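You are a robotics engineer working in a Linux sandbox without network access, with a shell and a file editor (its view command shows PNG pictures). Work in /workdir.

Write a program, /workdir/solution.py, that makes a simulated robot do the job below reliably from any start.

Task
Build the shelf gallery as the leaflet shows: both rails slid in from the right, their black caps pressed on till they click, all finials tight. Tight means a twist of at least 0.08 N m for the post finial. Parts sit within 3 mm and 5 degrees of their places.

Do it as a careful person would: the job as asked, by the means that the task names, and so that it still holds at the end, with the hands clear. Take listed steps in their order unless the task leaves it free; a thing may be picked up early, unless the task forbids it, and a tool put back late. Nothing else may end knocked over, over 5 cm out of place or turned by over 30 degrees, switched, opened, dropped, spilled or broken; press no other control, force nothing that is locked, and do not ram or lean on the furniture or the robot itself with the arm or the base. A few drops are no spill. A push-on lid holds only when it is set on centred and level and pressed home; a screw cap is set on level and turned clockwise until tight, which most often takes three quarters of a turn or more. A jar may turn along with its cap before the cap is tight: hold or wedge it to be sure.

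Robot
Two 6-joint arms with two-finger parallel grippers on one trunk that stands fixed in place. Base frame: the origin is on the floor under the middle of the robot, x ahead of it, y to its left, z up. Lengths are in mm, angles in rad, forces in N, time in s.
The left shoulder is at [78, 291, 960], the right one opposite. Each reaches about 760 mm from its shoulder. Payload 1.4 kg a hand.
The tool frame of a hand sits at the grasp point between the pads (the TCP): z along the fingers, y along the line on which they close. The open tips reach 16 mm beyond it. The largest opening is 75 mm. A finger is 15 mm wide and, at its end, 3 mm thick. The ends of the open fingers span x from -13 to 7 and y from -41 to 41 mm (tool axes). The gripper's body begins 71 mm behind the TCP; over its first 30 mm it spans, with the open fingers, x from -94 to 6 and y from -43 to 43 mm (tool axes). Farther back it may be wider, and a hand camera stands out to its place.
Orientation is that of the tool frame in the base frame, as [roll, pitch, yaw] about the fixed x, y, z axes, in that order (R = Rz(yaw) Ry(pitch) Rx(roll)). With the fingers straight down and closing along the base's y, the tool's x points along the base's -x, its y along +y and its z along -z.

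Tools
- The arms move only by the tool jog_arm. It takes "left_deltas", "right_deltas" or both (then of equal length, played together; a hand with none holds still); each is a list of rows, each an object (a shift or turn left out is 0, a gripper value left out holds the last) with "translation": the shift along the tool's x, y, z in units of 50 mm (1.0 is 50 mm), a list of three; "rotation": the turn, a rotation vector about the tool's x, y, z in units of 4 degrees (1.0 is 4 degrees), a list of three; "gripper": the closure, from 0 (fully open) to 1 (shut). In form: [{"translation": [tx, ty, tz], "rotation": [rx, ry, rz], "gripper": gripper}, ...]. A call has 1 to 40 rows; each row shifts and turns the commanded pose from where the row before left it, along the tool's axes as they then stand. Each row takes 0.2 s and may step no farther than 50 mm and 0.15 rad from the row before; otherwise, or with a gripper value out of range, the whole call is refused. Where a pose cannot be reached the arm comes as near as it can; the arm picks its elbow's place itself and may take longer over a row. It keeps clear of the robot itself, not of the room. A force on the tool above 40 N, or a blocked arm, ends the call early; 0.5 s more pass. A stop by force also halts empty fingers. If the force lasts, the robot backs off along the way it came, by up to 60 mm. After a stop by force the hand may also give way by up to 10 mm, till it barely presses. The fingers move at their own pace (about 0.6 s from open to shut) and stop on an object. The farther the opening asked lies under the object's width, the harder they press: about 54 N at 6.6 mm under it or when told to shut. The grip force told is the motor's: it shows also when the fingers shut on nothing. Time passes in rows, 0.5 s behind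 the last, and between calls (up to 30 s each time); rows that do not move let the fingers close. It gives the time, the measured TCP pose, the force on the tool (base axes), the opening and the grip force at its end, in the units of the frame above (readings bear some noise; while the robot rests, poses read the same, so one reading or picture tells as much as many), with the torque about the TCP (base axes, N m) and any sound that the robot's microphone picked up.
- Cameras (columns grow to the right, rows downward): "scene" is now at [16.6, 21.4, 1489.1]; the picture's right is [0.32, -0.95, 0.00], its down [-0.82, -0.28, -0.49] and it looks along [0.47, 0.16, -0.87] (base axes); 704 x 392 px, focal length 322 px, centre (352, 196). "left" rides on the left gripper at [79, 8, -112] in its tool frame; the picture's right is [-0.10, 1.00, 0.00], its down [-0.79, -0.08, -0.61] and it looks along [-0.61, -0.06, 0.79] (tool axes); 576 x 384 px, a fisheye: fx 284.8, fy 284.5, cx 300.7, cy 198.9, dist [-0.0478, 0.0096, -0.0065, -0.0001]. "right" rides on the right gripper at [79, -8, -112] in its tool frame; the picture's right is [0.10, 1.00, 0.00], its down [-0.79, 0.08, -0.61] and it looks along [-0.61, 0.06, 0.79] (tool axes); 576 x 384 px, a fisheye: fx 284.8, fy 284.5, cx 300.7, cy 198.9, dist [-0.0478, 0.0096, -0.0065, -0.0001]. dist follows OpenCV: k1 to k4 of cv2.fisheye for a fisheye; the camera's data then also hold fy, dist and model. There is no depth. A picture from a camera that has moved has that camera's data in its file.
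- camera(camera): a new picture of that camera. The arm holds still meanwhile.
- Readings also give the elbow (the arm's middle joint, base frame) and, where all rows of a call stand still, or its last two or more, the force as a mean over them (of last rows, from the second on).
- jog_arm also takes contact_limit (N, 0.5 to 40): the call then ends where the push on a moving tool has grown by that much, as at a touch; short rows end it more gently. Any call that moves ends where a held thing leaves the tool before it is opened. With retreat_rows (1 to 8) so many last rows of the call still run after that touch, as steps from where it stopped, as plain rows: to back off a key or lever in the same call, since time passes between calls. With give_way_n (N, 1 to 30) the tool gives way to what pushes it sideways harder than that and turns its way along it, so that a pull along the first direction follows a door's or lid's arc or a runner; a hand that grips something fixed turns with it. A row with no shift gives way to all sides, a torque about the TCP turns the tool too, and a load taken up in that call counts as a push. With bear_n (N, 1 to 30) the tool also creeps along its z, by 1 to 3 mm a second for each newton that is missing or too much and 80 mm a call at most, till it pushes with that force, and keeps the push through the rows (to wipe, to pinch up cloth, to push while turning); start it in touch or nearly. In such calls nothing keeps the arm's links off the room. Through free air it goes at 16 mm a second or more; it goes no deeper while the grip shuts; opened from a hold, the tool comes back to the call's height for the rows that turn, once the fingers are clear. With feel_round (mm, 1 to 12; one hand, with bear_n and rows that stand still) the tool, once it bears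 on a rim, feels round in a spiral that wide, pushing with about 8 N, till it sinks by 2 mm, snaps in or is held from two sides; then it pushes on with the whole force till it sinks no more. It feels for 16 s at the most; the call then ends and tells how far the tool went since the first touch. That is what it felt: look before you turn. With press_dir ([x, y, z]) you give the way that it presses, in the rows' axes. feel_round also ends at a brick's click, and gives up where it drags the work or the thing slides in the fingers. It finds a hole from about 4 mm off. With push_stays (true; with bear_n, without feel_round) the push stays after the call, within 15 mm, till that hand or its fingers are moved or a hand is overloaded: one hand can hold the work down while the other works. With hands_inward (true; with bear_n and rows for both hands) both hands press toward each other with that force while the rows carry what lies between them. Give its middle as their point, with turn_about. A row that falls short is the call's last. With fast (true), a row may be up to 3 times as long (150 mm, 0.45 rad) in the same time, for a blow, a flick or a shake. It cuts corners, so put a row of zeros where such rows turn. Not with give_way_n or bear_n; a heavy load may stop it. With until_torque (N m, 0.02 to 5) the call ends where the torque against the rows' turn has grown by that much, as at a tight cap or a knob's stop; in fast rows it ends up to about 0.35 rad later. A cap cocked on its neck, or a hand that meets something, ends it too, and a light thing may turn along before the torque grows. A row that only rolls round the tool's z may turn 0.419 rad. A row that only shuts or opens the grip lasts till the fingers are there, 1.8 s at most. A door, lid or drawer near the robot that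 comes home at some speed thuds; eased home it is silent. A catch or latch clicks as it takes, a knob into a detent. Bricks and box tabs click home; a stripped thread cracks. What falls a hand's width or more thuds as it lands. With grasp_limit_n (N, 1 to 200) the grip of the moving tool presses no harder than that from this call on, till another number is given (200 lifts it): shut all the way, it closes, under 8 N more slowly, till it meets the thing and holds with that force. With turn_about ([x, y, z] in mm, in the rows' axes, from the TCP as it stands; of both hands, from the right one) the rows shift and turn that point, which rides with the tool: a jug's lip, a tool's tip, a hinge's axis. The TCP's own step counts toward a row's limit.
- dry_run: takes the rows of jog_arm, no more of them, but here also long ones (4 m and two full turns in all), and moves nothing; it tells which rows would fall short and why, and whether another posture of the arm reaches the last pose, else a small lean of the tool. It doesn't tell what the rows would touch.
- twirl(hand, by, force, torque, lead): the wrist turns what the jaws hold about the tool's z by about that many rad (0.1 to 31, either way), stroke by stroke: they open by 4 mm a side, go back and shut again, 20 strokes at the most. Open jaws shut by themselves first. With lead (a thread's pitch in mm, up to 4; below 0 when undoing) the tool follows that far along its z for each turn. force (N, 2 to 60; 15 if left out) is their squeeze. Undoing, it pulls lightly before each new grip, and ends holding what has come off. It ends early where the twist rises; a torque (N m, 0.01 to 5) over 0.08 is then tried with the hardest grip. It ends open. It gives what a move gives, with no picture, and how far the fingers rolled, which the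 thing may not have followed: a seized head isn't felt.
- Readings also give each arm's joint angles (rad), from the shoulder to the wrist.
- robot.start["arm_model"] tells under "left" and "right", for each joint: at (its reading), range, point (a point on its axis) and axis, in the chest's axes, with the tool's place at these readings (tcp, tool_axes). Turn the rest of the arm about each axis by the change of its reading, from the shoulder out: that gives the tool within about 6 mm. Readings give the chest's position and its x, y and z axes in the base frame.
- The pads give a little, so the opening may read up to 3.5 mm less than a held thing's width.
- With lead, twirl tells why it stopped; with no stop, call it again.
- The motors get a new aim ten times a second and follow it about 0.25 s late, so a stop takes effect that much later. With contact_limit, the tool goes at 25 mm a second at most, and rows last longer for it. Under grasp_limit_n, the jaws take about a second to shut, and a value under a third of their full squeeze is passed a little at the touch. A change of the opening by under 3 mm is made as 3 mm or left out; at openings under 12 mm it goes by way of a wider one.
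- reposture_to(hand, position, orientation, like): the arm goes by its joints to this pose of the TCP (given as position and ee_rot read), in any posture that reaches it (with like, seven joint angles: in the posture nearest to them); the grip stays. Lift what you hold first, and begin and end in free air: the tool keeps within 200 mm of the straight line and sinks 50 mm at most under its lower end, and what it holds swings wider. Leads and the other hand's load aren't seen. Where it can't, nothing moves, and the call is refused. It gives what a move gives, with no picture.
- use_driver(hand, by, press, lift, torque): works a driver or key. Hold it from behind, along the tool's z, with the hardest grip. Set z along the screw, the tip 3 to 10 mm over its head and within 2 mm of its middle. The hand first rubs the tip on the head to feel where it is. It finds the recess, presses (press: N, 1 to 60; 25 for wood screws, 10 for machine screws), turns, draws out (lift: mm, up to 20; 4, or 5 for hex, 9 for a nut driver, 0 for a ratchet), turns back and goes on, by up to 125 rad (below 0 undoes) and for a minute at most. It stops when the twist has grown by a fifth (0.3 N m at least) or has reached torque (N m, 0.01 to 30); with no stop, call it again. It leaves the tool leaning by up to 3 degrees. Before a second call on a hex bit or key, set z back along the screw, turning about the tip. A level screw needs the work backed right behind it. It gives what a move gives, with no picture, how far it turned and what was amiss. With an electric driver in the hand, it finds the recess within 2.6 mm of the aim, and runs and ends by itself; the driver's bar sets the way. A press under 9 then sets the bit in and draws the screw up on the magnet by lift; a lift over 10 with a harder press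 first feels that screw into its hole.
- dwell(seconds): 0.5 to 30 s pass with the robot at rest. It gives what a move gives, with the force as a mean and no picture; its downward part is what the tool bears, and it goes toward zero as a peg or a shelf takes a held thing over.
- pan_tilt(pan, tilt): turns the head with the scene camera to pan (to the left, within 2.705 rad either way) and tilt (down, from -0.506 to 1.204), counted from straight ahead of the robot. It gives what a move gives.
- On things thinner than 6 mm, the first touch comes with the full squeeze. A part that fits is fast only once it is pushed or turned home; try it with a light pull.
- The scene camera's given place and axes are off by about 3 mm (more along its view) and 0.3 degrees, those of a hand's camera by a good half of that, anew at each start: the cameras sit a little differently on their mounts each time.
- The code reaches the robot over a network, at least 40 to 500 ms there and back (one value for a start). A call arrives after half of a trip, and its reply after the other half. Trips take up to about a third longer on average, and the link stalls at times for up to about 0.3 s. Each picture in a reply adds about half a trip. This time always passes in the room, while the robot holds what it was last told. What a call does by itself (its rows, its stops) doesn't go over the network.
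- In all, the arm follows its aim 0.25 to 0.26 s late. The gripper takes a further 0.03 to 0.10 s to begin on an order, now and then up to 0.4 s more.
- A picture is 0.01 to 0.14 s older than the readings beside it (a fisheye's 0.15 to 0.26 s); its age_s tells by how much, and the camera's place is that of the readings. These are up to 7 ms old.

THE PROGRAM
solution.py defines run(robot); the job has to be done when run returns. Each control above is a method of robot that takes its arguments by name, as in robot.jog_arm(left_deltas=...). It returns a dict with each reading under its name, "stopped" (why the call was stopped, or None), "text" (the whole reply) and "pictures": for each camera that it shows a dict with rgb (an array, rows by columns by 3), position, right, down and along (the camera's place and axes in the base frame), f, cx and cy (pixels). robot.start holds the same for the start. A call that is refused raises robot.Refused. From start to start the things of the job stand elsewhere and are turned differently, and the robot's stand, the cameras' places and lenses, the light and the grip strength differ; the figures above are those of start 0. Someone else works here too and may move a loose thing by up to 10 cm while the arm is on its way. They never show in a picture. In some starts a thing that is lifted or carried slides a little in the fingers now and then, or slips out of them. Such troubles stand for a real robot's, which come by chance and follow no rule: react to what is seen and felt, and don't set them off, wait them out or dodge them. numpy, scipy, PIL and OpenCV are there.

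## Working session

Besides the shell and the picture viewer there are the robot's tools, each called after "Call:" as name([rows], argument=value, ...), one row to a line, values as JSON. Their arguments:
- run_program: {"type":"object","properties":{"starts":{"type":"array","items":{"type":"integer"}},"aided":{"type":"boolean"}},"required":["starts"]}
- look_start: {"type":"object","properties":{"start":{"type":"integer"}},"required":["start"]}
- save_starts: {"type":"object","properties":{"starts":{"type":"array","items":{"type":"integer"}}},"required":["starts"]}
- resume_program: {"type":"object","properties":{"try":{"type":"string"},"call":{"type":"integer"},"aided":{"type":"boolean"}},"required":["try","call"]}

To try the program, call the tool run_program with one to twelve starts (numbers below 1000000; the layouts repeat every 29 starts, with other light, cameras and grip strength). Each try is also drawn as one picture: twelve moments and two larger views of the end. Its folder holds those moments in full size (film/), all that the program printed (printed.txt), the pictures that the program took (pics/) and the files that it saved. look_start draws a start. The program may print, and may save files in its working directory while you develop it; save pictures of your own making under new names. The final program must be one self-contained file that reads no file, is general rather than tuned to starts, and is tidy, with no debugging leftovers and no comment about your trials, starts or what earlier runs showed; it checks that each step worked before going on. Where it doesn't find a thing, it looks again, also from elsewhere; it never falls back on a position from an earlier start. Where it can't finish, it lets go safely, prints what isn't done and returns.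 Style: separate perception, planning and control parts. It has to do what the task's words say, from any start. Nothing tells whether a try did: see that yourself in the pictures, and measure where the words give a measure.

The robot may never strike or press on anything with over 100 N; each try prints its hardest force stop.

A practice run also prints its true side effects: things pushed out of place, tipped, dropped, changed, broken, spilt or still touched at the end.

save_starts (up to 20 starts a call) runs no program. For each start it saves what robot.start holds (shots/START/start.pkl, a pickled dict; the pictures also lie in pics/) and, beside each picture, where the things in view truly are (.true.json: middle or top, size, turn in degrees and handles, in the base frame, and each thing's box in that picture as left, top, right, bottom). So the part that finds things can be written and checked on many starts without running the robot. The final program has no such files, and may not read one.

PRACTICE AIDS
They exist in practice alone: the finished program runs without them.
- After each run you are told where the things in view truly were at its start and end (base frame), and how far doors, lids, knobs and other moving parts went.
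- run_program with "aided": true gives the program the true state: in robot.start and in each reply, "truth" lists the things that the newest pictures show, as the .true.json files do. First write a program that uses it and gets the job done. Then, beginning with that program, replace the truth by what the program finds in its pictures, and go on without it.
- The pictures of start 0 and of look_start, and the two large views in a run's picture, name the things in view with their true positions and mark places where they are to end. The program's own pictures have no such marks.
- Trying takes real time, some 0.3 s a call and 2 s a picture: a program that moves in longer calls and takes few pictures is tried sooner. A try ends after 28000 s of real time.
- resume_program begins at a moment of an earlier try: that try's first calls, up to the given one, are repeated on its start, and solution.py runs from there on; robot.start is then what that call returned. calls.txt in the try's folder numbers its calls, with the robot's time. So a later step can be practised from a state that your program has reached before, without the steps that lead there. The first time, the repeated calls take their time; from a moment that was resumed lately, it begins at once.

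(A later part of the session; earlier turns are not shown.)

```bash
cd /workdir && cat src/job.py src/arm.py src/bench.py
```

```text
# ----------------------------------------------------------------------------
# The job: the leaflet's steps in their order, and getting over setbacks
# ----------------------------------------------------------------------------
class Job(Fitter):
    TRIES = 6

    def steps(self):
        """Posts and finials go on from the end that is harder to reach."""
        def reach(seat):
            return min(np.linalg.norm((self.board.pose @ seat.pose)[:3, 3] - base) for base in ARM_BASE.values())

        order = -1 if self.board is not None and reach(POST_SEATS[-1]) > reach(POST_SEATS[0]) else 1
        return POST_SEATS[::order] + [RAIL_SEATS[0], CAP_SEATS[0], RAIL_SEATS[1], CAP_SEATS[1]] + FINIAL_SEATS[::order]

    def persist(self, name, step):
        """Works at a step, looking again where something is astray, till it is done. Returns whether it is."""
        trouble = None
        for tried in range(self.TRIES):
            try:
                if trouble is not None:
                    self.recover(trouble, tried)
                step()
                return True
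            except (Setback, self.robot.Refused) as setback:
                print("%s: %s" % (name, setback))
                trouble = setback
        return False

    def gather(self):
        """Draws nearer the parts that are hard to reach, or will be once the gallery stands."""
        for arm in self.arms.values():
            if arm.held is not None:
                self.put_down(arm)
        far = [t for t in self.things if t.kind in CATCH_POINTS and not self.within_reach(t)]
        if sum(self.haul(part) for part in far):
            self.survey()

    def finish(self, seat):
        fit = {POST: self.fit_post, RAIL: self.fit_rail, CAP: self.fit_cap, FINIAL: self.fit_finial}[seat.kind]
        done = self.persist(seat.name, lambda: seat in self.fast or fit(seat))
        if done:
            self.fast.add(seat)
        return done

    def check_rails(self):
        """The capped rails can still slide a little, so they are pushed home till both are seen to be there."""
        for _ in range(3):
            if not any([self.push_home(seat, 1.2) for seat in RAIL_SEATS]):
                return

    def clear(self, arm):
        """Takes the load off a hand; an empty one is drawn back from what it touches."""
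        if arm.held is not None and arm.empty():
            part, arm.held = arm.held, None
            self.place(part, None if part.seat is None else max(part.seat.out(inverse(self.board.pose) @ part.pose), 0))
        arm.relax()
        if arm.held is None:
            if not arm.empty():
                arm.open(min(arm.gap + FINGER_ROOM, arm.OPEN))
            if self.room(arm).hand_clearance(arm.pose[None], arm.gap)[0] < 15:
                arm.move(plan_standoff(self.room(arm), arm.pose, arm.gap), 0.25)

    def put_down(self, arm):
        """Lays the part in the hand on a free spot."""
        for T, stance in resting_places(arm.held, self.things, self.clutter, self.area):
            with contextlib.suppress(Setback):
                return self.rest(arm, T, stance)

    def recover(self, trouble, tried):
        """Frees the hands. A part in the hand gets a second go before it is put down and taken anew."""
        for arm in self.arms.values():
            self.clear(arm)
        holders = [arm for arm in self.arms.values() if arm.held is not None]
        if holders and tried % 2 == 0:
            self.put_down(holders[0])
        if isinstance(trouble, Astray) or tried > 1:
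            self.survey()

    def work(self):
        for _ in range(3):
            with contextlib.suppress(Setback):
                self.survey()
                break
        if self.clutter is not None:
            self.persist("gathering", self.gather)
            if all(self.finish(seat) for seat in self.steps()) and not self.persist("rails", self.check_rails):
                self.fast -= set(RAIL_SEATS)

    def stand_back(self):
        for arm in self.arms.values():
            with contextlib.suppress(Setback, self.robot.Refused):
                self.clear(arm)
                if arm.held is not None:
                    self.put_down(arm)
        for arm in self.arms.values():
            with contextlib.suppress(Setback, self.robot.Refused):
                self.park(arm)


def run(robot):
    job = Job(robot)
    job.work()
    if job.clutter is not None:
        job.stand_back()
    missing = [seat.name for seat in job.steps() if seat not in job.fast]
    print("Not done: " + ", ".join(missing) if missing else "The shelf gallery is built.")


# ----------------------------------------------------------------------------
# Control: one soft arm, moved by rows and corrected from its readings
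# ----------------------------------------------------------------------------
class Setback(Exception):
    """A step did not go as planned."""


class Astray(Setback):
    """Something is not where it was believed to be."""


class Push:
    """A true tool pose, with a force (N) that the tool is to exert at a point there, and a torque (N m)."""

    def __init__(self, tool, force=(0, 0, 0), point=None, torque=(0, 0, 0)):
        lever = np.zeros(3) if point is None else (point - tool[:3, 3]) / 1000
        self.tool, self.wrench = tool, np.concatenate([force, np.cross(lever, force) + torque])

    def times(self, factor):
        return Push(self.tool, factor * self.wrench[:3], torque=factor * self.wrench[3:])


class Arm:
    """`pose` and `q` are as the calibrated model gives them; `read` and `aim` are as the motors count."""

    OPEN = 75.0
    ROW_SHIFT, ROW_TURN, MAX_ROWS, MOST_LAG = 32.0, 0.11, 40, 100.0
    FLEX = vec(0.3, 0.17, 0.14, 0.07, 0.07, 0.1)

    def __init__(self, robot, side):
        self.robot, self.side, self.model = robot, side, ArmModel(side)
        self.aim, self.bias, self.adrift = None, np.zeros(6), False
        self.partner, self.table_tint, self.held, self.snaps = None, None, None, 0
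        self.note(robot.start)

    def note(self, reply):
        side, self.reply = self.side, reply
        roll, pitch, yaw = reply[side + "_ee_rot"]
        self.gap = reply[side + "_finger_gap"]
        self.force = vec(*reply.get(side + "_mean force", reply[side + "_wrist_force"]))
        self.locate(pose(rot_z(yaw) @ rot_y(pitch) @ rot_x(roll), reply[side + "_position"]))

    def locate(self, read):
        """The links flex by a share of what the motors give way."""
        angles, s = self.reply[self.side + "_joint angles"], 1.0 if self.side == "right" else -1.0
        coarse = vec(s * angles[0], angles[1], angles[3], angles[4], s * (angles[5] - math.pi / 2), s * angles[6])
        q = solve_joints(self.side, read)
        q = q if np.abs(q - coarse).max() < 0.02 else coarse
        self.read, self.aim = read, read if self.aim is None else self.aim
        self.q = q + self.FLEX * np.nan_to_num(q - solve_joints(self.side, self.aim))
        self.pose = self.model.tool(self.q)

    def joints_for(self, T):
        q = self.model.joints(T)
        if joint_margin(q) < -0.02:
            raise Setback("a pose lies out of reach")
        return q

    def aim_for(self, q, wrench=np.zeros(6)):
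        """The pose to command so that the arm stays at a posture while it exerts a wrench."""
        J = jacobian(self.side, q + self.model.offsets)
        torques = J[:3].T @ wrench[:3] / 1000 + J[3:].T @ wrench[3:]
        low = np.maximum(JOINT_LOW + 0.005, vec(-9, -9, STRETCHED_ELBOW - 0.06, -9, -9, -9))
        aim = q + self.bias + torques * (1 + self.FLEX) / JOINT_STIFFNESS
        return forward(self.side, np.clip(aim, low, JOINT_HIGH - 0.005))

    def look(self, occluders=()):
        raw = self.robot.camera(camera=self.side)["pictures"][self.side]
        axes = np.column_stack([raw["right"], raw["down"], raw["along"]])
        self.locate(pose(rot_exp(rot_log(axes)), raw["position"]) @ inverse(CAMERA_MOUNT[self.side]))
        view = View(raw, self.model, self.q, self.gap, self.table_tint, occluders)
        if view.picture.table_share > 0.15:
            self.table_tint = view.picture.tint
        return view

    def bodies(self):
        """The hand as (shape, pose) pairs."""
        return [(shape, self.pose @ T) for shape, T in finger_bodies(self.gap) + [(HAND_SHAPE, np.eye(4))]]

    def rows_along(self, path, pace=1.0):
        """Rows that lead the aim along a path of poses, starting and ending gently."""
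        lengths = vec(*[max(d / self.ROW_SHIFT, a / self.ROW_TURN) for d, a in map(pose_gap, path, path[1:])]) / pace
        marks = np.concatenate([[0], np.cumsum(lengths)])
        count = math.ceil(marks[-1] + min(marks[-1], 1.5) + 1e-6)
        steps = np.minimum(np.minimum(np.arange(count), np.arange(count)[::-1]) * 0.4 + 0.4, 1)
        poses = [path[0]]
        for mark in np.cumsum(steps) / steps.sum() * marks[-1]:
            k = min(np.searchsorted(marks, mark, "right") - 1, len(lengths) - 1)
            poses.append(blend(path[k], path[k + 1], (mark - marks[k]) / lengths[k] if lengths[k] > 1e-9 else 1))
        return [row_between(A, B) for A, B in zip(poses, poses[1:])]

    def empty(self):
        return self.gap < 3.0

    def play(self, rows, **options):
        """Plays rows; returns why they were stopped, or None."""
        for k in range(0, len(rows), self.MAX_ROWS):
            stop = self.play_together({self: rows[k:k + self.MAX_ROWS]}, **options)
            if stop:
                return stop
        return None

    def play_together(self, rows, **options):
        """Plays one call's rows for this arm, or for both, and keeps track of their aims."""
        reply = self.robot.jog_arm(**{arm.side + "_deltas": own for arm, own in rows.items()}, **options)
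        stop = reply["stopped"] or ("a pose lay out of reach" if "out of reach" in reply["text"] else None)
        for arm in (self, self.partner):
            for row in rows.get(arm, ()):
                if "translation" in row:
                    arm.aim = arm.aim @ twist(np.concatenate([50 * vec(*row["translation"]), np.radians(row["rotation"]) * 4]))
            arm.snaps += "snap" in str(reply.get("heard"))
            arm.note(reply)
        for arm in (self, self.partner) if stop else ():
            arm.anchor()
        return stop

    def anchor(self, leeway=8.0):
        """Rows only shift the motors' aim, and a stop or a creep changes it untold. This sets it outright:
        to what it is believed to be if the tool is within `leeway` mm of that, else to where the tool is."""
        off, turn = pose_gap(self.aim, self.read)
        if max(off, 250 * turn) > leeway:
            self.aim, self.bias = self.read, np.zeros(6)
        self.adrift = True
        with contextlib.suppress(self.robot.Refused):
            self.note(self.robot.reposture_to(hand=self.side, position=self.aim[:3, 3].tolist(), orientation=roll_pitch_yaw(self.aim),
                                              like=list(self.reply[self.side + "_joint angles"])))
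            self.adrift = False

    def may_swing(self, postures):
        """Whether the robot, which keeps clear of itself, will let the arm go through the postures."""
        aims = [self.aim] + [self.aim_for(q) for q in postures[::-(len(postures) // self.MAX_ROWS + 1)][::-1]]
        rows = [row_between(A, B) for A, B in zip(aims, aims[1:])]
        return "fall short" not in self.robot.dry_run(**{self.side + "_deltas": rows})["text"]

    def jog(self, rows, **options):
        """Plays rows; a stop, or the loss of the part in the hand, is a setback."""
        stop = self.play(rows, **options)
        if self.held is not None and self.empty():
            raise Astray("the %s slipped out of the fingers" % self.held.kind.name)
        if stop:
            raise Setback(stop)

    def glide(self, aims, pace=1.0, gap=None):
        rows = self.rows_along([self.aim] + aims, pace) + [{}]
        if gap is not None:
            rows[0]["gripper"] = 1 - gap / self.OPEN
        self.jog(rows)

    def swing(self, postures, pace=1.0, gap=None):
        """Moves through postures that lie close together, each reached at its own pace."""
        self.bias = np.zeros(6)
        self.glide([self.aim_for(q) for q in postures], pace, gap)

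    def move(self, T, pace=0.5, gap=None):
        """Moves in a straight line to a true pose."""
        self.glide([self.aim_for(self.joints_for(T))], pace, gap)

    def draw(self, T):
        """Moves in a straight line in short pulls; returns False where something holds the tool back."""
        start = self.pose
        for share in np.linspace(0, 1, int(pose_gap(start, T)[0] / 20) + 2)[1:]:
            self.move(blend(start, T, share), 0.2)
            if pose_gap(self.pose, blend(start, T, share))[0] > 14:
                return False
        return True

    def settle(self, T, tolerance=0.8, tries=6, pace=0.4):
        """Moves to a true pose and works off what friction leaves, till within `tolerance` mm of it."""
        q = self.joints_for(T)
        for _ in range(tries):
            self.glide([self.aim_for(q)], pace)
            off, turn = pose_gap(self.pose, T)
            if max(off, 100 * turn) < tolerance:
                break
            self.bias = np.clip(self.bias + 0.7 * (q - self.q), -0.04, 0.04)
        return off

    def press_rows(self, pushes, pace):
        """Rows that lead through the pushes, with a pause at each."""
        aims = [self.aim] + [self.aim_for(self.joints_for(push.tool), push.wrench) for push in pushes]
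        return [row for pair in zip(aims, aims[1:]) for row in self.rows_along(pair, pace) + [{}]]

    def press(self, *pushes, pace=0.3):
        self.jog(self.press_rows(pushes, pace))

    def press_against(self, push, partners_push):
        """Takes both arms to their pushes at once."""
        rows = {arm: arm.press_rows([own], 0.4) for arm, own in ((self, push), (self.partner, partners_push))}
        count = max(map(len, rows.values()))
        stop = self.play_together({arm: own + [{}] * (count - len(own)) for arm, own in rows.items()})
        if stop:
            raise Setback(stop)

    def bear(self, way, force):
        """Lets the robot creep along `way` till the tool pushes with the force."""
        self.adrift = True
        self.jog([{}] * 12, bear_n=force, press_dir=(self.aim[:3, :3].T @ way).tolist())

    def strongest(self, push):
        """By what factor a push may be raised before the motors count the arm as blocked."""
        aim = self.aim_for(self.joints_for(push.tool), 10 * push.wrench)
        return 10 * self.MOST_LAG / max(pose_gap(aim, self.aim_for(self.joints_for(push.tool)))[0], 1.0)

    def feel(self, push, radius):
        """Keeps up a light push while the tool circles across its direction in a spiral, and back to the middle."""
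        across = tool_axes(push.wrench[:3], vec(1, 2, 3))
        turns = np.linspace(0, 3, 31)
        offsets = [across @ heading(2 * math.pi * t) * radius * min(0.3 + t / 2.5, 1) for t in turns] + [np.zeros(3)]
        aims = [self.aim] + [self.aim_for(self.joints_for(shifted(push.tool, o)), push.wrench) for o in offsets]
        self.jog([row_between(A, B) for A, B in zip(aims, aims[1:])] + [{}])

    def turn(self, pushes, **limit):
        """Goes through the pushes; returns whether that ended early, at a limit of the torque against the turn."""
        aims = [self.aim_for(self.joints_for(push.tool), push.wrench) for push in pushes]
        stop = self.play(self.rows_along([self.aim] + aims) + [{}], **limit)
        if stop and "torque grew" not in stop:
            raise Setback(stop)
        return bool(stop)

    def relax(self):
        """Takes the force off what the tool presses on, and leaves it where it is."""
        if self.adrift:
            self.anchor(0.0)
        self.glide([self.aim_for(self.q)], 0.6)

    def grip(self, force=200.0):
        self.jog([{"gripper": 1.0}], grasp_limit_n=force)

    def open(self, gap):
        self.jog([{"gripper": 1 - gap / self.OPEN}])


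def row_between(A, B):
    step = untwist(inverse(A) @ B)
    return {"translation": (step[:3] / 50).tolist(), "rotation": (step[3:] / math.radians(4)).tolist()}


# ----------------------------------------------------------------------------
# Control: both arms at the table, looking and travelling
# ----------------------------------------------------------------------------
def stand(x, y, z, yaw, lean):
    return pose(tool_down(math.radians(yaw), math.radians(lean)), vec(x, y, z))


PARKING = {"left": stand(260, 470, 990, 35, 5), "right": stand(260, -470, 990, -35, 5)}
LOOKOUTS = {"left": [stand(*p) for p in ((330, 200, 930, -15, 25), (300, 80, 900, -10, 0), (450, 130, 890, -50, 20),
                                         (540, 250, 900, -60, 40), (590, 400, 900, 0, 45), (480, 360, 890, 50, 15),
                                         (420, 570, 900, 20, 30), (290, 480, 900, 45, 0), (270, 320, 900, -5, 0))],
            "right": [stand(*p) for p in ((350, -80, 930, 25, 25), (300, -110, 900, 10, 0), (440, 0, 890, 60, 30),
                                          (540, -130, 900, 60, 40), (590, -230, 900, 0, 45), (470, -150, 890, -35, 15),
                                          (430, -360, 900, 70, 30), (380, -330, 900, 5, 15))]}


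class Bench:
    """The arms, and what is known of the things on the table. `fast` holds the seats that are finished."""

    def __init__(self, robot):
        self.robot = robot
        self.arms = {side: Arm(robot, side) for side in ARM_BASE}
        self.arms["left"].partner, self.arms["right"].partner = self.arms["right"], self.arms["left"]
        self.things, self.board, self.area, self.clutter = [], None, None, None
        self.fast, self.tours = set(), 0

    @staticmethod
    def sweep(arm, T):
        """Moves between poses that are high over the table."""
        arm.swing(joint_steps([arm.q, arm.joints_for(T)], 0.05)[1:])

    def tour(self, arm):
        """Views from all round the table; each further tour takes them from somewhat other places."""
        views, sway = [], self.tours * 2.4
        for T in LOOKOUTS[arm.side]:
            if self.tours:
                T = pose(rot_z(0.3 * math.sin(sway)) @ T[:3, :3], T[:3, 3] + 25 * heading(sway) + 15 * UP)
            if joint_margin(arm.model.joints(T)) > 0.03 or not self.tours:
                if self.board is None:
                    self.sweep(arm, T)
                    views.append(arm.look())
                elif self.try_travel(arm, T, arm.OPEN):
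                    views.append(self.look(arm))
        return views

    def calibrate(self):
        """Finds the board, and on it the errors of both arms. Returns the views taken."""
        views = []
        for arm in self.arms.values():
            self.sweep(arm.partner, PARKING[arm.partner.side])
            own = self.tour(arm)
            fit_mount(arm.model, own[:4])
            arm.model.calibrated = True
            views += own
        self.tours += 1
        for view in views:
            view.update()
        board = calibrate_on_board(views, board_guesses(views))
        if board is None:
            raise Astray("the board is not to be seen")
        for arm in self.arms.values():
            arm.locate(arm.read)
        self.board, self.area = Thing(BOARD, board, BOARD.stances[0]), table_area(views)
        self.things = [self.board]
        return views

    def review(self):
        """Finds the board again, checks the parts on it that aren't fast and forgets the loose ones. Returns the views."""
        views = []
        for arm in self.arms.values():
            if arm.held is None:
                self.park(arm.partner)
                views += self.tour(arm)
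        self.tours += 1
        if not views or not refind_board(views, self.things, self.board):
            raise Astray("the board is not to be seen")
        for part in self.things:
            if part.parent is self.board and part.seat not in self.fast:
                self.place(part, sight_in_seat(best_views(views, part, 4), self.things, part, self.outs_for(part)))
        self.things = [self.board] + [t for t in self.things if t.parent is not None]
        return views

    def survey(self):
        """Looks over the table with the hand cameras and finds the kit."""
        views = self.calibrate() if self.board is None else self.review()
        for kind in (HOLDER, RAIL_REST, CAP_REST, RAIL, POST, FINIAL, CAP):
            wanted = kind.count - sum(t.kind is kind for t in self.things)
            self.things += find(views, self.things, kind, wanted, self.area) if wanted else []
        self.clutter = self.clutter or Clutter(views, self.things, self.area)

    @staticmethod
    def outs_for(part):
        """From where to search for a part along its seat's axis."""
        out = part.seat.out(part.local)
        return {max(round(out + d), 0) for d in ((-16, -8, 0, 8, 16) if part.kind is RAIL else (-4, 0, 4))}

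    def place(self, part, out):
        """Notes how far a part stands out of its seat; None means that it isn't there."""
        if out is None:
            part.attach(None)
            part.seat = None
        else:
            part.parent, part.local = self.board, part.seat.at(out)

    def room(self, arm, without=(), alone=False):
        things = [t for t in self.things if t not in without and t is not arm.held]
        return Room(arm.model, things, self.clutter, None if alone else arm.partner)

    def try_travel(self, arm, T, gap=None):
        """Brings the tool to T if there is a clear route; an empty hand changes its opening to `gap` on the way."""
        if arm.adrift:
            arm.anchor()
        goal, widest, room = arm.joints_for(T), max(arm.gap, gap or 0), self.room(arm)
        route = plan_route(room, arm.q, goal, widest, arm.held) if room.other_clearance(T[None])[0] > 10 else None
        if route is None:
            return False
        path = joint_steps([arm.q] + route, 0.03)
        if not arm.may_swing(path[1:]):
            return False
        clear = minimum_filter1d(room.clearance(path, widest, arm.held), 5)
        arm.swing(path[1:], np.clip(clear / 70, 0.2, 1.0 if arm.held is None else 0.7)[1:], gap)
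        arm.anchor(30.0)
        return True

    def travel(self, arm, T, gap=None):
        """Brings the tool to T; an idle arm that is in the way is parked first."""
        other = arm.partner
        if not self.try_travel(arm, T, gap):
            if other.held is None and not self.parked(other):
                self.try_travel(other, PARKING[other.side])
            if not self.try_travel(arm, T, gap):
                raise Setback("no clear way for the %s arm" % arm.side)

    def parked(self, arm):
        return pose_gap(arm.pose, PARKING[arm.side])[0] < 50

    def park(self, arm):
        if not self.parked(arm):
            self.travel(arm, PARKING[arm.side])

    def make_way(self, arm, tools):
        """Parks the other arm if it is near any of the tool poses that this one is about to pass."""
        if self.room(arm).other_clearance(np.array(tools)).min() < 20:
            self.park(arm.partner)

    def look(self, arm):
        return arm.look(arm.partner.bodies())

    def watch(self, arm, points, without=(), known=np.zeros((3, 3)), axis=np.zeros(3), enough=1.0):
        """Views of some points, for which the arm finds itself lookouts till their place is known well enough."""
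        bodies = [(t.shape, t.pose) for t in self.things if t not in without] + arm.partner.bodies()
        views = []
        while len(views) < 2 and doubt(known, axis) > enough:
            for T, then in plan_lookouts(self.room(arm), arm.pose, points, bodies, known, axis):
                if doubt(then, axis) < 0.8 * doubt(known, axis) and self.try_travel(arm, T, arm.OPEN):
                    views.append(self.look(arm))
                    known = then
                    break
            else:
                break
        return views

    def inspect(self, arm, part):
        """How far a part stands out of its seat, as this arm sees it from close by."""
        way = self.board.pose[:3, :3] @ part.seat.way
        points = apply(part.pose, ring(6, {POST: 50, RAIL: 4}.get(part.kind, 12), 4))
        views = self.watch(arm, points, [part], 20 * (np.eye(3) - np.outer(way, way)), enough=1.1)
        out = sight_in_seat(views or [self.look(arm)], self.things, part, self.outs_for(part))
        if out is None:
            raise Astray("the %s is not to be seen in its place" % part.seat.name)
        self.place(part, out)
        return out
```

```bash
cd /workdir && cat src/handle.py src/fitting.py
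```

```text
# ----------------------------------------------------------------------------
# Control: taking, carrying and setting down parts
# ----------------------------------------------------------------------------
class Handler(Bench):
    """Brings parts into the hand that can fit them."""

    def on_table(self, thing, slack=1.0):
        return Freedom(thing, vec(4, 4, 1.2) * slack, (0.6, 0.6, slack * min(8.0, 200 / thing.shape.radius)))

    def in_hand(self, thing):
        flat = thing.kind in (POST, RAIL)
        return Freedom(thing, (2.5, 0.8, 2.5), (0.8, 2.5, 0.8) if flat else (2, 5, 2), thing.parent.pose)

    def take(self, thing, arm, grasp, width, slack=4.5):
        """Grips a part with the tool at `grasp` in its frame; the fingers have to stop within `slack` of `width`."""
        gap = width + FINGER_ROOM
        self.travel(arm, plan_standoff(self.room(arm, alone=True), thing.pose @ grasp, gap), gap)
        survey = Survey([self.look(arm)], [self.on_table(thing)], self.things, (12, 6, 3.5, 2.5))
        if not survey.confirms(thing, 0.45):
            raise Astray("the %s is not where it was" % thing.kind.name)
        survey.commit()
        shorter = thing.pose @ grasp @ np.array([pose(p=-back * UP) for back in np.arange(0, 3.1, 0.5)])
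        T = shorter[(joint_margin(arm.model.rough_joints(shorter)) > 0.005).argmax()]
        arm.settle(shifted(T, -min(pose_gap(T, arm.pose)[0], 30) * T[:3, 2]), 2.0, 2)
        for rise in (0, 1.5, 3, 4.5):
            arm.settle(shifted(T, rise * UP), 1.2, 4, pace=0.25)
            arm.grip()
            print('   grip', d6(T, arm.pose), 'gap', arm.gap)
            if arm.gap < width + 1.5:
                break
            arm.open(gap)
        if not width - slack < arm.gap < width + 1.5:
            self.let_go(arm, gap)
            raise Astray("the fingers missed the %s" % thing.kind.name)
        unaligned = untwist(inverse(arm.pose) @ thing.pose @ grasp) * vec(1, 0, 1, 0, 1, 0)
        way = UP if thing.seat is None else self.board.pose[:3, :3] @ thing.seat.way
        thing.parent, thing.local, thing.seat, arm.held = arm, twist(unaligned) @ inverse(grasp), None, thing
        arm.move(shifted(T, 25 * way), 0.25)

    def let_go(self, arm, gap, out=None):
        """Opens the fingers without load on them and draws them back; a part is left so far `out` of its seat."""
        arm.relax()
        thing, arm.held = arm.held, None
        if thing is not None:
            self.place(thing, out)
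        arm.open(gap)
        arm.move(plan_standoff(self.room(arm), arm.pose, gap), 0.25)

    def set_down(self, arm, targets, stance, costs=0.0):
        """Sets the part in the hand down in the handiest of some poses."""
        thing, gap = arm.held, arm.gap + FINGER_ROOM
        tools = targets @ inverse(thing.local)
        costs = costs + rate_tools(self.room(arm, alone=True), with_approach(tools), gap, 0.0)
        if not np.isfinite(costs.min()):
            raise Setback("no way to set the %s down" % thing.kind.name)
        T, target = tools[costs.argmin()], targets[costs.argmin()]
        self.travel(arm, shifted(T, 25 * UP))
        arm.settle(shifted(T, 5 * UP), 1.5, 3, pace=0.25)
        arm.press(Push(shifted(T, -UP), -1.5 * UP, apply(target, thing.shape.middle)), pace=0.15)
        self.let_go(arm, gap)
        thing.pose, thing.stance = shifted(target, (thing.pose - target)[:3, 3] * vec(1, 1, 0)), stance

    def rest(self, arm, T, stance):
        """Sets the part in the hand down at T, turned about its own axis as suits the arm."""
        self.set_down(arm, T @ np.array([pose(rot_z(a)) for a in GRASPS[arm.held.kind].spins]), stance)

    def room_when_built(self, arm):
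        built = [Thing(seat.kind, self.board.pose @ seat.pose) for seat in POST_SEATS + RAIL_SEATS + FINIAL_SEATS]
        return Room(arm.model, built + [t for t in self.things if t.kind.top is not None], self.clutter)

    def within_reach(self, thing):
        return any(rate_grasps(self.room_when_built(arm), GRASPS[thing.kind], [thing.pose]).min() < 6
                   for arm in self.arms.values())

    def haul(self, thing):
        """Catches hold of a part as it lies and draws it nearer. Returns whether there is a way to."""
        plans = [(*plan_catch(self.room(arm, [thing], alone=True), thing), arm) for arm in self.arms.values()]
        cost, T, arm = min(plans, key=lambda plan: plan[0])
        if np.isfinite(cost):
            others = [t for t in self.things if t is not thing]
            targets, costs = haul_targets(thing, arm.side, others, *free_spots(others, self.clutter, self.area))
            grasp = inverse(thing.pose) @ T
            costs += rate_tools(self.room_when_built(arm), [targets @ grasp], CATCH_WIDTH, 0.0)
            self.take(thing, arm, grasp, CATCH_WIDTH, CATCH_WIDTH - 8)
            self.set_down(arm, targets, thing.stance, costs)
        return np.isfinite(cost)

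    def plan(self, thing, goal_costs):
        rooms = {side: self.room(arm, [thing], alone=True) for side, arm in self.arms.items()}
        return plan_hop(rooms, thing, goal_costs, lambda: resting_places(thing, self.things, self.clutter, self.area))

    def seated(self, seat):
        return next((t for t in self.things if t.seat is seat and t.parent is self.board), None)

    def fetch(self, seat, rate):
        """Passes a part on till an arm holds it in a way that suits the seat; returns that arm.

        `rate(room)` gives the costs of the grasps at the seat for the room's arm."""
        for arm in self.arms.values():
            if arm.held is not None:
                return arm
        parts = [self.seated(seat)] if self.seated(seat) else [t for t in self.things if t.kind is seat.kind and t.parent is None]
        if not parts:
            raise Astray("no loose %s is to be seen" % seat.kind.name)
        goal_costs = {side: rate(self.room(arm, parts[:1] * bool(parts[0].seat), alone=True)) for side, arm in self.arms.items()}
        for _ in range(4):
            hops = [(hop, part) for part in parts for hop in [self.plan(part, goal_costs)] if hop is not None]
            if not hops:
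                break
            hop, part = min(hops, key=lambda entry: entry[0].cost)
            arm = self.arms[hop.side]
            self.take(part, arm, hop.grasp, hop.width)
            if hop.target is None:
                return arm
            self.rest(arm, hop.target, hop.stance)
            parts = [part]
        if any(self.haul(part) for part in parts if part.kind in CATCH_POINTS and part.parent is None):
            raise Astray("a %s had to be drawn nearer first" % seat.kind.name)
        raise Astray("no way to bring a %s to its place" % seat.kind.name)

    def best_spin(self, arm, seat, spins, outs, force=np.zeros(3)):
        """Of like turns of the held part about its axis, the one that suits the arm best while it goes into the seat."""
        stages = [self.board.pose @ np.array([seat.at(out, a) for a in spins]) @ inverse(arm.held.local) for out in outs]
        cost = rate_tools(self.room(arm, alone=True), with_approach(stages[0]) + stages[1:], arm.gap + 10, 0.0)
        if not np.isfinite(cost.min()):
            raise Setback("the %s can't be brought to its place as it is held" % arm.held.kind.name)
        usable = np.isfinite(cost)
        cost[usable] += rate_giving(arm.model, stages[0][usable], (self.board.pose @ seat.pose)[:3, 3], force)
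        return spins[cost.argmin()]

    @contextlib.contextmanager
    def entering(self, arm, seat):
        """While the held part goes into a seat. After a setback it is drawn out again, or left there if it sticks."""
        part, begun, way = arm.held, arm.pose, self.board.pose[:3, :3] @ seat.way
        part.seat = seat
        try:
            yield
        except Setback:
            if arm.held is part and not arm.empty():
                arm.relax()
                if arm.draw(shifted(arm.pose, way * ((begun - arm.pose)[:3, 3] @ way + 10))):
                    part.seat = None
                else:
                    self.let_go(arm, arm.gap + FINGER_ROOM, max(seat.out(inverse(self.board.pose) @ part.pose), 0))
            raise

    def gauge(self, arm, points, axis=None, enough=1.0):
        """The board's pose as this arm finds it near some points. A part that it holds is measured too,
        with the help of the other hand's camera, for going in along `axis`."""
        held, focus, views = arm.held, points.mean(0), []
        freedoms = [board_about(self.board, focus)]
        if held is not None:
            eye = (arm.pose @ arm.model.mount)[:3, 3]
            bodies = [(t.shape, t.pose) for t in self.things] + arm.bodies()[:2]
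            own = self.look(arm)
            known = insight(eye, focus) * max(share_seen(eye, points, bodies), 0.3) * own.shows(points).mean()
            views = self.watch(arm.partner, points, [held], known, axis, enough)
            freedoms.append(self.in_hand(held))
        survey = Survey([self.look(arm)] + views, freedoms, self.things, (12, 6, 3.5, 2.5))
        if not survey.confirms(self.board, 0.55):
            raise Astray("the board is not where it was")
        if held is not None:
            if not survey.confirms(held, 0.35):
                raise Setback("the %s is not in the hand as thought" % held.kind.name)
            held.pose = survey.pose_of(held)
        frame = survey.pose_of(self.board)
        self.board.pose = self.board.pose @ twist(0.4 * untwist(inverse(self.board.pose) @ frame) * vec(1, 1, 0, 0, 0, 1))
        return frame


# ----------------------------------------------------------------------------
# Control: fitting each kind of part
# ----------------------------------------------------------------------------
CAP_FORCES = (6, 11, 14, 17, 20, 23)
FINIAL_GRIP, FINIAL_TWIST = 35.0, 0.14
SEATED = 2.0


class Fitter(Handler):
    """A `frame` is the board's pose as one arm finds it."""

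    def fit_post(self, seat):
        """The tenon's corner goes in first, is drawn into the socket's corner, and the post is then set upright."""
        frame, post = self.board.pose, self.seated(seat)
        if post is not None and seat.out(post.local) < SEATED:
            return
        arm = self.fetch(seat, lambda room: rate_grasps(room, GRASPS[POST], [frame @ seat.pose]))
        post, home = arm.held, seat.at(0, self.best_spin(arm, seat, (0, math.pi), (0, 40)))

        def tool(corner, tilt, inset, height):
            R = rot_exp(np.cross(UP, unit(corner)) * math.radians(tilt))
            return frame @ home @ pose(R, corner * (6.1 - inset) + UP * (TENON + height) - R @ corner * 5.7) @ inverse(post.local)

        corners = vec((1, 1, 0), (1, -1, 0), (-1, 1, 0), (-1, -1, 0))
        stages = [np.array([tool(c, 8, 3.5, height) for c in corners]) for height in (0, 25)]
        corner = corners[rate_tools(self.room(arm, alone=True), stages, arm.gap, 0.0).argmin()]
        self.travel(arm, tool(corner, 8, 3.5, 25))
        arm.settle(tool(corner, 8, 3.5, 9), 1.5, 2, pace=0.25)
        frame = self.gauge(arm, apply(frame @ home, [UP * (TENON + h) for h in (2, 14, 35)]), UP, 1.4)
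        inward, foot = (frame @ home)[:3, :3] @ unit(corner), apply(frame @ home, UP * TENON)
        with self.entering(arm, seat):
            arm.settle(tool(corner, 8, 3.5, 3), 1.0, 4)
            arm.press(Push(tool(corner, 8, 3.5, -1), -3 * UP, foot), Push(tool(corner, 8, 0, -3), 3 * inward - 3 * UP, foot),
                      Push(tool(corner, 0, 0.4, -8), inward - 3 * UP, foot), Push(tool(corner, 0, 0.4, -TENON), -10 * UP, foot))
            print('   post', d6(frame @ home, post.pose))
            if seat.out(inverse(frame) @ post.pose) > 9:
                raise Setback("the post did not go into its socket")
        self.let_go(arm, POST_WIDTH + FINGER_ROOM, 0.0)
        if self.inspect(arm, post) > SEATED:
            raise Setback("the post stands proud of its socket")

    def fit_rail(self, seat):
        """A hand threads the rail through the first posts, lets go, and pushes it home by its head."""
        arm = None if self.seated(seat) else self.thread_rail(seat)
        for _ in range(4):
            arm = self.push_home(seat, SEATED, arm)
            if arm is None:
                return
        raise Setback("the rail does not go home")

    def push_home(self, seat, tolerance, observer=None):
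        """Pushes on a rail's head if it is seen to stand out by more than the tolerance; returns the arm that did."""
        rail = self.seated(seat)
        nearest = min(self.arms.values(), key=lambda arm: np.linalg.norm(rail.pose[:3, 3] - ARM_BASE[arm.side]))
        out = self.inspect(observer or nearest, rail)
        if out < tolerance:
            return None
        stages = [left for left in (179, 99, 19) if left < out - 10] + [0]
        arm, pushes = self.poise(self.arms.values(), rail, [out] + stages, 6.0)
        for push, left in zip(pushes[1:], stages):
            self.slide(arm, push.tool)
            self.place(rail, left)
        arm.press(pushes[-1].times(4))
        self.withdraw(arm, pushes[-1])
        return arm

    def thread_rail(self, seat):
        frame, before_post = self.board.pose, RAIL_LENGTH - RAIL_HEAD
        stages = (before_post + 10, 205)
        arm = self.fetch(seat, lambda room: rate_grasps(room, GRASPS[RAIL], [frame @ seat.at(out) for out in stages]))
        rail, spin = arm.held, self.best_spin(arm, seat, np.radians(ALL_ROUND), stages)

        def tool(out):
            return frame @ seat.at(out, spin) @ inverse(rail.local)

        self.travel(arm, tool(before_post + 30))
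        arm.settle(tool(before_post + 14), 1.5, 2, pace=0.25)
        frame = self.gauge(arm, apply(frame @ seat.pose, [UP * (RAIL_HEAD - d) for d in (2, 14, 40)]), frame[:3, 0])
        outs = np.arange(110.0, 215.0, 3.0)
        tools = np.array([tool(out) for out in outs])
        free = (self.room(arm, alone=True).hand_clearance(tools, 26.0) > 8) & (joint_margin(arm.model.rough_joints(tools)) > 0.03)
        last = outs[free.argmax()] if free.any() else outs[-1]
        self.make_way(arm, [tool(out) for out in np.linspace(before_post, last, 6)])
        with self.entering(arm, seat):
            arm.settle(tool(before_post + 4), 1.0, 4)
            for out in [before_post - d for d in (16, 96, 176) if before_post - d > last] + [last]:
                self.slide(arm, tool(out))
        self.let_go(arm, 26.0, seat.out(inverse(frame) @ rail.pose))
        return arm

    def slide(self, arm, T):
        """Pushes a rail in a straight line till the tool is at T; where it sticks, feels round for the way on."""
        way = unit(T[:3, 3] - arm.pose[:3, 3])
        steps = np.linspace(0, 1, int(pose_gap(arm.pose, T)[0] / 25) + 2)[1:]
        arm.glide([arm.aim_for(arm.joints_for(blend(arm.pose, T, t)), Push(T, 0.4 * way).wrench) for t in steps], 0.25)
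        if (T - arm.pose)[:3, 3] @ way > 9:
            print('   slide', d6(T, arm.pose), 'lag %.1f' % ((T - arm.pose)[:3, 3] @ way), arm.force)
            arm.feel(Push(shifted(T, -8 * way), way), 6.0)
            arm.press(Push(T, way))
        if (T - arm.pose)[:3, 3] @ way > 9:
            raise Astray("the rail does not slide")

    def poise(self, arms, rail, outs, force):
        """Brings the shut fingertips of one of the arms behind a rail's head.

        Returns that arm, and pushes of 1 N on the head with the rail so far out."""
        way = self.board.pose[:3, :3] @ -rail.seat.way
        heads = [(self.board.pose @ rail.seat.at(out))[:3, 3] - UP * out / 80 for out in [outs[0] + 12] + outs]
        plans = [(*plan_prod(self.room(arm, [rail], alone=True), heads, way, force), arm) for arm in arms]
        cost, tools, arm = min(plans, key=lambda plan: plan[0])
        if not np.isfinite(cost):
            raise Setback("no way to push on the rail's head")
        self.make_way(arm, tools)
        self.travel(arm, plan_standoff(self.room(arm, alone=True), tools[0], 0.0), 0.0)
        believed = self.board.pose
        local = self.gauge(arm, np.array(heads[1:2])) @ inverse(believed)
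        arm.settle(local @ tools[0], 1.0, 4, pace=0.25)
        return arm, [Push(local @ T, way, apply(local, head)) for T, head in zip(tools[1:], heads[1:])]

    def withdraw(self, arm, push):
        arm.relax()
        arm.move(shifted(arm.pose, -12 * push.wrench[:3]), 0.3)
        arm.move(plan_standoff(self.room(arm), arm.pose, arm.gap), 0.3)

    def fit_cap(self, seat):
        """One hand slips the cap over the rail's tip and presses till it snaps, while the other backs the rail's head."""
        frame, rail = self.board.pose, self.seated(RAIL_SEATS[CAP_SEATS.index(seat)])
        way, stages = frame[:3, :3] @ seat.way, (0, CAP_DEPTH + 20)
        arm = self.fetch(seat, lambda room: rate_pressing(room, GRASPS[CAP], [frame @ seat.at(out) for out in stages],
                                                          -CAP_FORCES[2] * way))
        cap, spin = arm.held, self.best_spin(arm, seat, np.radians(ALL_ROUND), stages, -CAP_FORCES[2] * way)

        def tool(out):
            return frame @ seat.at(out, spin) @ inverse(cap.local)

        def over_tip():
            return seat.out(inverse(frame) @ cap.pose) < CAP_DEPTH - 5

        self.travel(arm, tool(CAP_DEPTH + 20))
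        arm.settle(tool(CAP_DEPTH + 9), 1.5, 2, pace=0.25)
        frame = self.gauge(arm, apply(frame @ seat.pose, np.vstack([ring(3, CAP_DEPTH + d, 3) for d in (1, 8)])), way)
        backer, (backing,) = self.poise([arm.partner], rail, [0], CAP_FORCES[2])
        backer.press(backing.times(3))
        with self.entering(arm, seat):
            arm.settle(tool(CAP_DEPTH + 3), 0.6, 6)
            arm.press(Push(tool(6), -0.3 * way), pace=0.1)
            print('   slipped on', d6(tool(0), arm.pose), over_tip(), 'backing', d6(backing.tool, backer.pose))
            if not over_tip():
                arm.feel(Push(tool(CAP_DEPTH - 3), -way), 5.0)
                arm.press(Push(tool(3), -way))
            if not over_tip():
                raise Setback("the cap does not go over the rail's tip")
            self.squeeze(arm, Push(tool(0), -way, apply(frame @ seat.pose, UP * CAP_DEPTH)), backing)
        self.let_go(arm, 30.0, 0.0)
        self.fast.add(seat)
        self.withdraw(backer, backing)

    def squeeze(self, arm, pressing, backing):
        """Presses ever harder, against the other hand, till a snap is heard."""
        backer, snaps, trouble = arm.partner, arm.snaps, "the cap did not snap on"
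        try:
            for wanted in CAP_FORCES:
                force, counter = min(wanted, arm.strongest(pressing)), min(wanted + 3, backer.strongest(backing))
                arm.press_against(pressing.times(force), backing.times(counter))
                print('   pressed %.1f %.1f' % (force, counter), (arm.pose - pressing.tool)[:3, 3] @ self.board.pose[:3, :3], (backer.pose - backing.tool)[:3, 3] @ self.board.pose[:3, :3], arm.force @ self.board.pose[:3, :3], backer.force @ self.board.pose[:3, :3])
                if force < wanted and arm.snaps == snaps:
                    arm.bear(pressing.wrench[:3], wanted)
                    print('   borne', wanted, (arm.pose - pressing.tool)[:3, 3] @ self.board.pose[:3, :3], (backer.pose - backing.tool)[:3, 3] @ self.board.pose[:3, :3], arm.force @ self.board.pose[:3, :3], backer.force @ self.board.pose[:3, :3])
                if arm.snaps > snaps or pose_gap(backer.pose, backing.tool)[0] > 20:
                    break
            for share in (0.6, 0.3, 0):
                arm.press_against(pressing.times(share * force), backing.times(share * (counter - 3) + 3))
        except Setback as setback:
            trouble = str(setback)
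        if arm.snaps == snaps:
            raise Setback(trouble)

    def fit_finial(self, seat):
        """The finial is set on its stud, screwed down in strokes, and tried again once it is seen to be down."""
        if self.seated(seat) is None:
            self.set_on_stud(seat)
        finial, post = self.seated(seat), self.seated(POST_SEATS[FINIAL_SEATS.index(seat)])
        rooms = {side: self.room(arm, [finial, post], alone=True) for side, arm in self.arms.items()}
        side, stroke = plan_stroke(rooms, self.board.pose @ seat.pose)
        if side is None:
            raise Setback("no way to turn the finial")
        arm = self.arms[side]
        print('   stroke', side, 8 * len(stroke) - 8, 'lean %.0f' % math.degrees(math.acos(-stroke[0][2, 2])))
        self.screw(arm, finial, stroke)
        if self.inspect(arm, finial) > SEATED:
            raise Setback("the finial is not down on its post")

    def set_on_stud(self, seat):
        frame, stages = self.board.pose, (THREAD_LENGTH, 35)
        arm = self.fetch(seat, lambda room: rate_grasps(room, GRASPS[FINIAL], [frame @ seat.at(THREAD_LENGTH)]))
        finial, spin = arm.held, self.best_spin(arm, seat, np.radians(ALL_ROUND), stages)

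        def tool(out):
            return frame @ seat.at(out, spin) @ inverse(finial.local)

        self.travel(arm, tool(35))
        arm.settle(tool(15), 1.5, 2, pace=0.25)
        points = apply(frame @ seat.pose, np.vstack([ring(5, h, 3) for h in (7, 14)]))
        frame = self.gauge(arm, points, UP)
        with self.entering(arm, seat):
            for attempt in range(3):
                arm.settle(tool(11), 0.7, 5)
                bearing = Push(tool(THREAD_LENGTH - 1), -1.5 * UP, points.mean(0))
                arm.press(bearing, pace=0.15)
                if attempt:
                    arm.feel(bearing, 4.0)
                frame = self.gauge(arm, points, UP)
                off = (inverse(frame @ seat.pose) @ finial.pose)[:3, 3]
                print('   set on', off)
                if np.hypot(*off[:2]) < 1.6 and off[2] < THREAD_LENGTH + 1.6:
                    break
                arm.move(shifted(arm.pose, 5 * UP), 0.25)
            else:
                raise Setback("the finial does not go over its stud")
        self.let_go(arm, FINIAL_WIDTH + FINGER_ROOM, THREAD_LENGTH)

    def screw(self, arm, finial, stroke):
        """Turns a finial down its thread, and on till two strokes in a row end at once at the twist that counts as tight.

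        The grip is so light that the fingers slip before the thread comes to harm."""
        seat, gap = finial.seat, FINIAL_WIDTH + FINGER_ROOM
        tools = self.board.pose @ seat.pose @ stroke
        self.make_way(arm, tools)
        self.travel(arm, plan_standoff(self.room(arm, alone=True), tools[0], gap), gap)
        centre = self.gauge(arm, apply(self.board.pose @ seat.pose, [10 * UP])) @ seat.pose
        tools, axis = centre @ stroke, apply(centre, 10 * UP)
        step = pose_gap(tools[0], tools[1])[1] / (2 * math.pi)
        turns, needed, stops = 0.0, max(seat.out(finial.local), 0) / THREAD_PITCH + 0.1, 0
        while stops < 2:
            if turns > needed + 4:
                raise Astray("the finial does not get tight")
            off = arm.settle(tools[0], 1.0, 4, pace=0.25)
            before = d6(tools[0], arm.pose)[:3]
            arm.grip(FINIAL_GRIP if turns < needed + 2 else 200.0)
            if abs(arm.gap - FINIAL_WIDTH) > 3.5:
                raise Astray("the fingers missed the finial")
            after = d6(tools[0], arm.pose)[:3]
            pushes = [Push(T, -1.5 * UP * (turns < 1), axis) for T in tools[1:]]
            if turns < needed - step:
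                stopped = arm.turn(pushes[:math.ceil((needed - turns) / step)])
            else:
                stopped = arm.turn(pushes, until_torque=FINIAL_TWIST)
            reached = np.argmin([pose_gap(T, arm.pose)[1] for T in tools])
            turns, stops = turns + max(reached, 1) * step, (stops + 1) * (stopped and reached <= 4)
            if turns > needed - step or turns < 0.5 or off > 3: print('   turned %.2f' % turns, stopped, before, after, d6(tools[reached], arm.pose)[:3], arm.gap, arm.reply[arm.side + '_torque'])
            self.place(finial, max(needed - turns, 0) * THREAD_PITCH)
            arm.relax()
            arm.open(gap)
            if stops < 2:
                arm.glide([arm.aim_for(arm.joints_for(T)) for T in tools[reached::-1]])
        arm.move(plan_standoff(self.room(arm), arm.pose, gap), 0.25)
```

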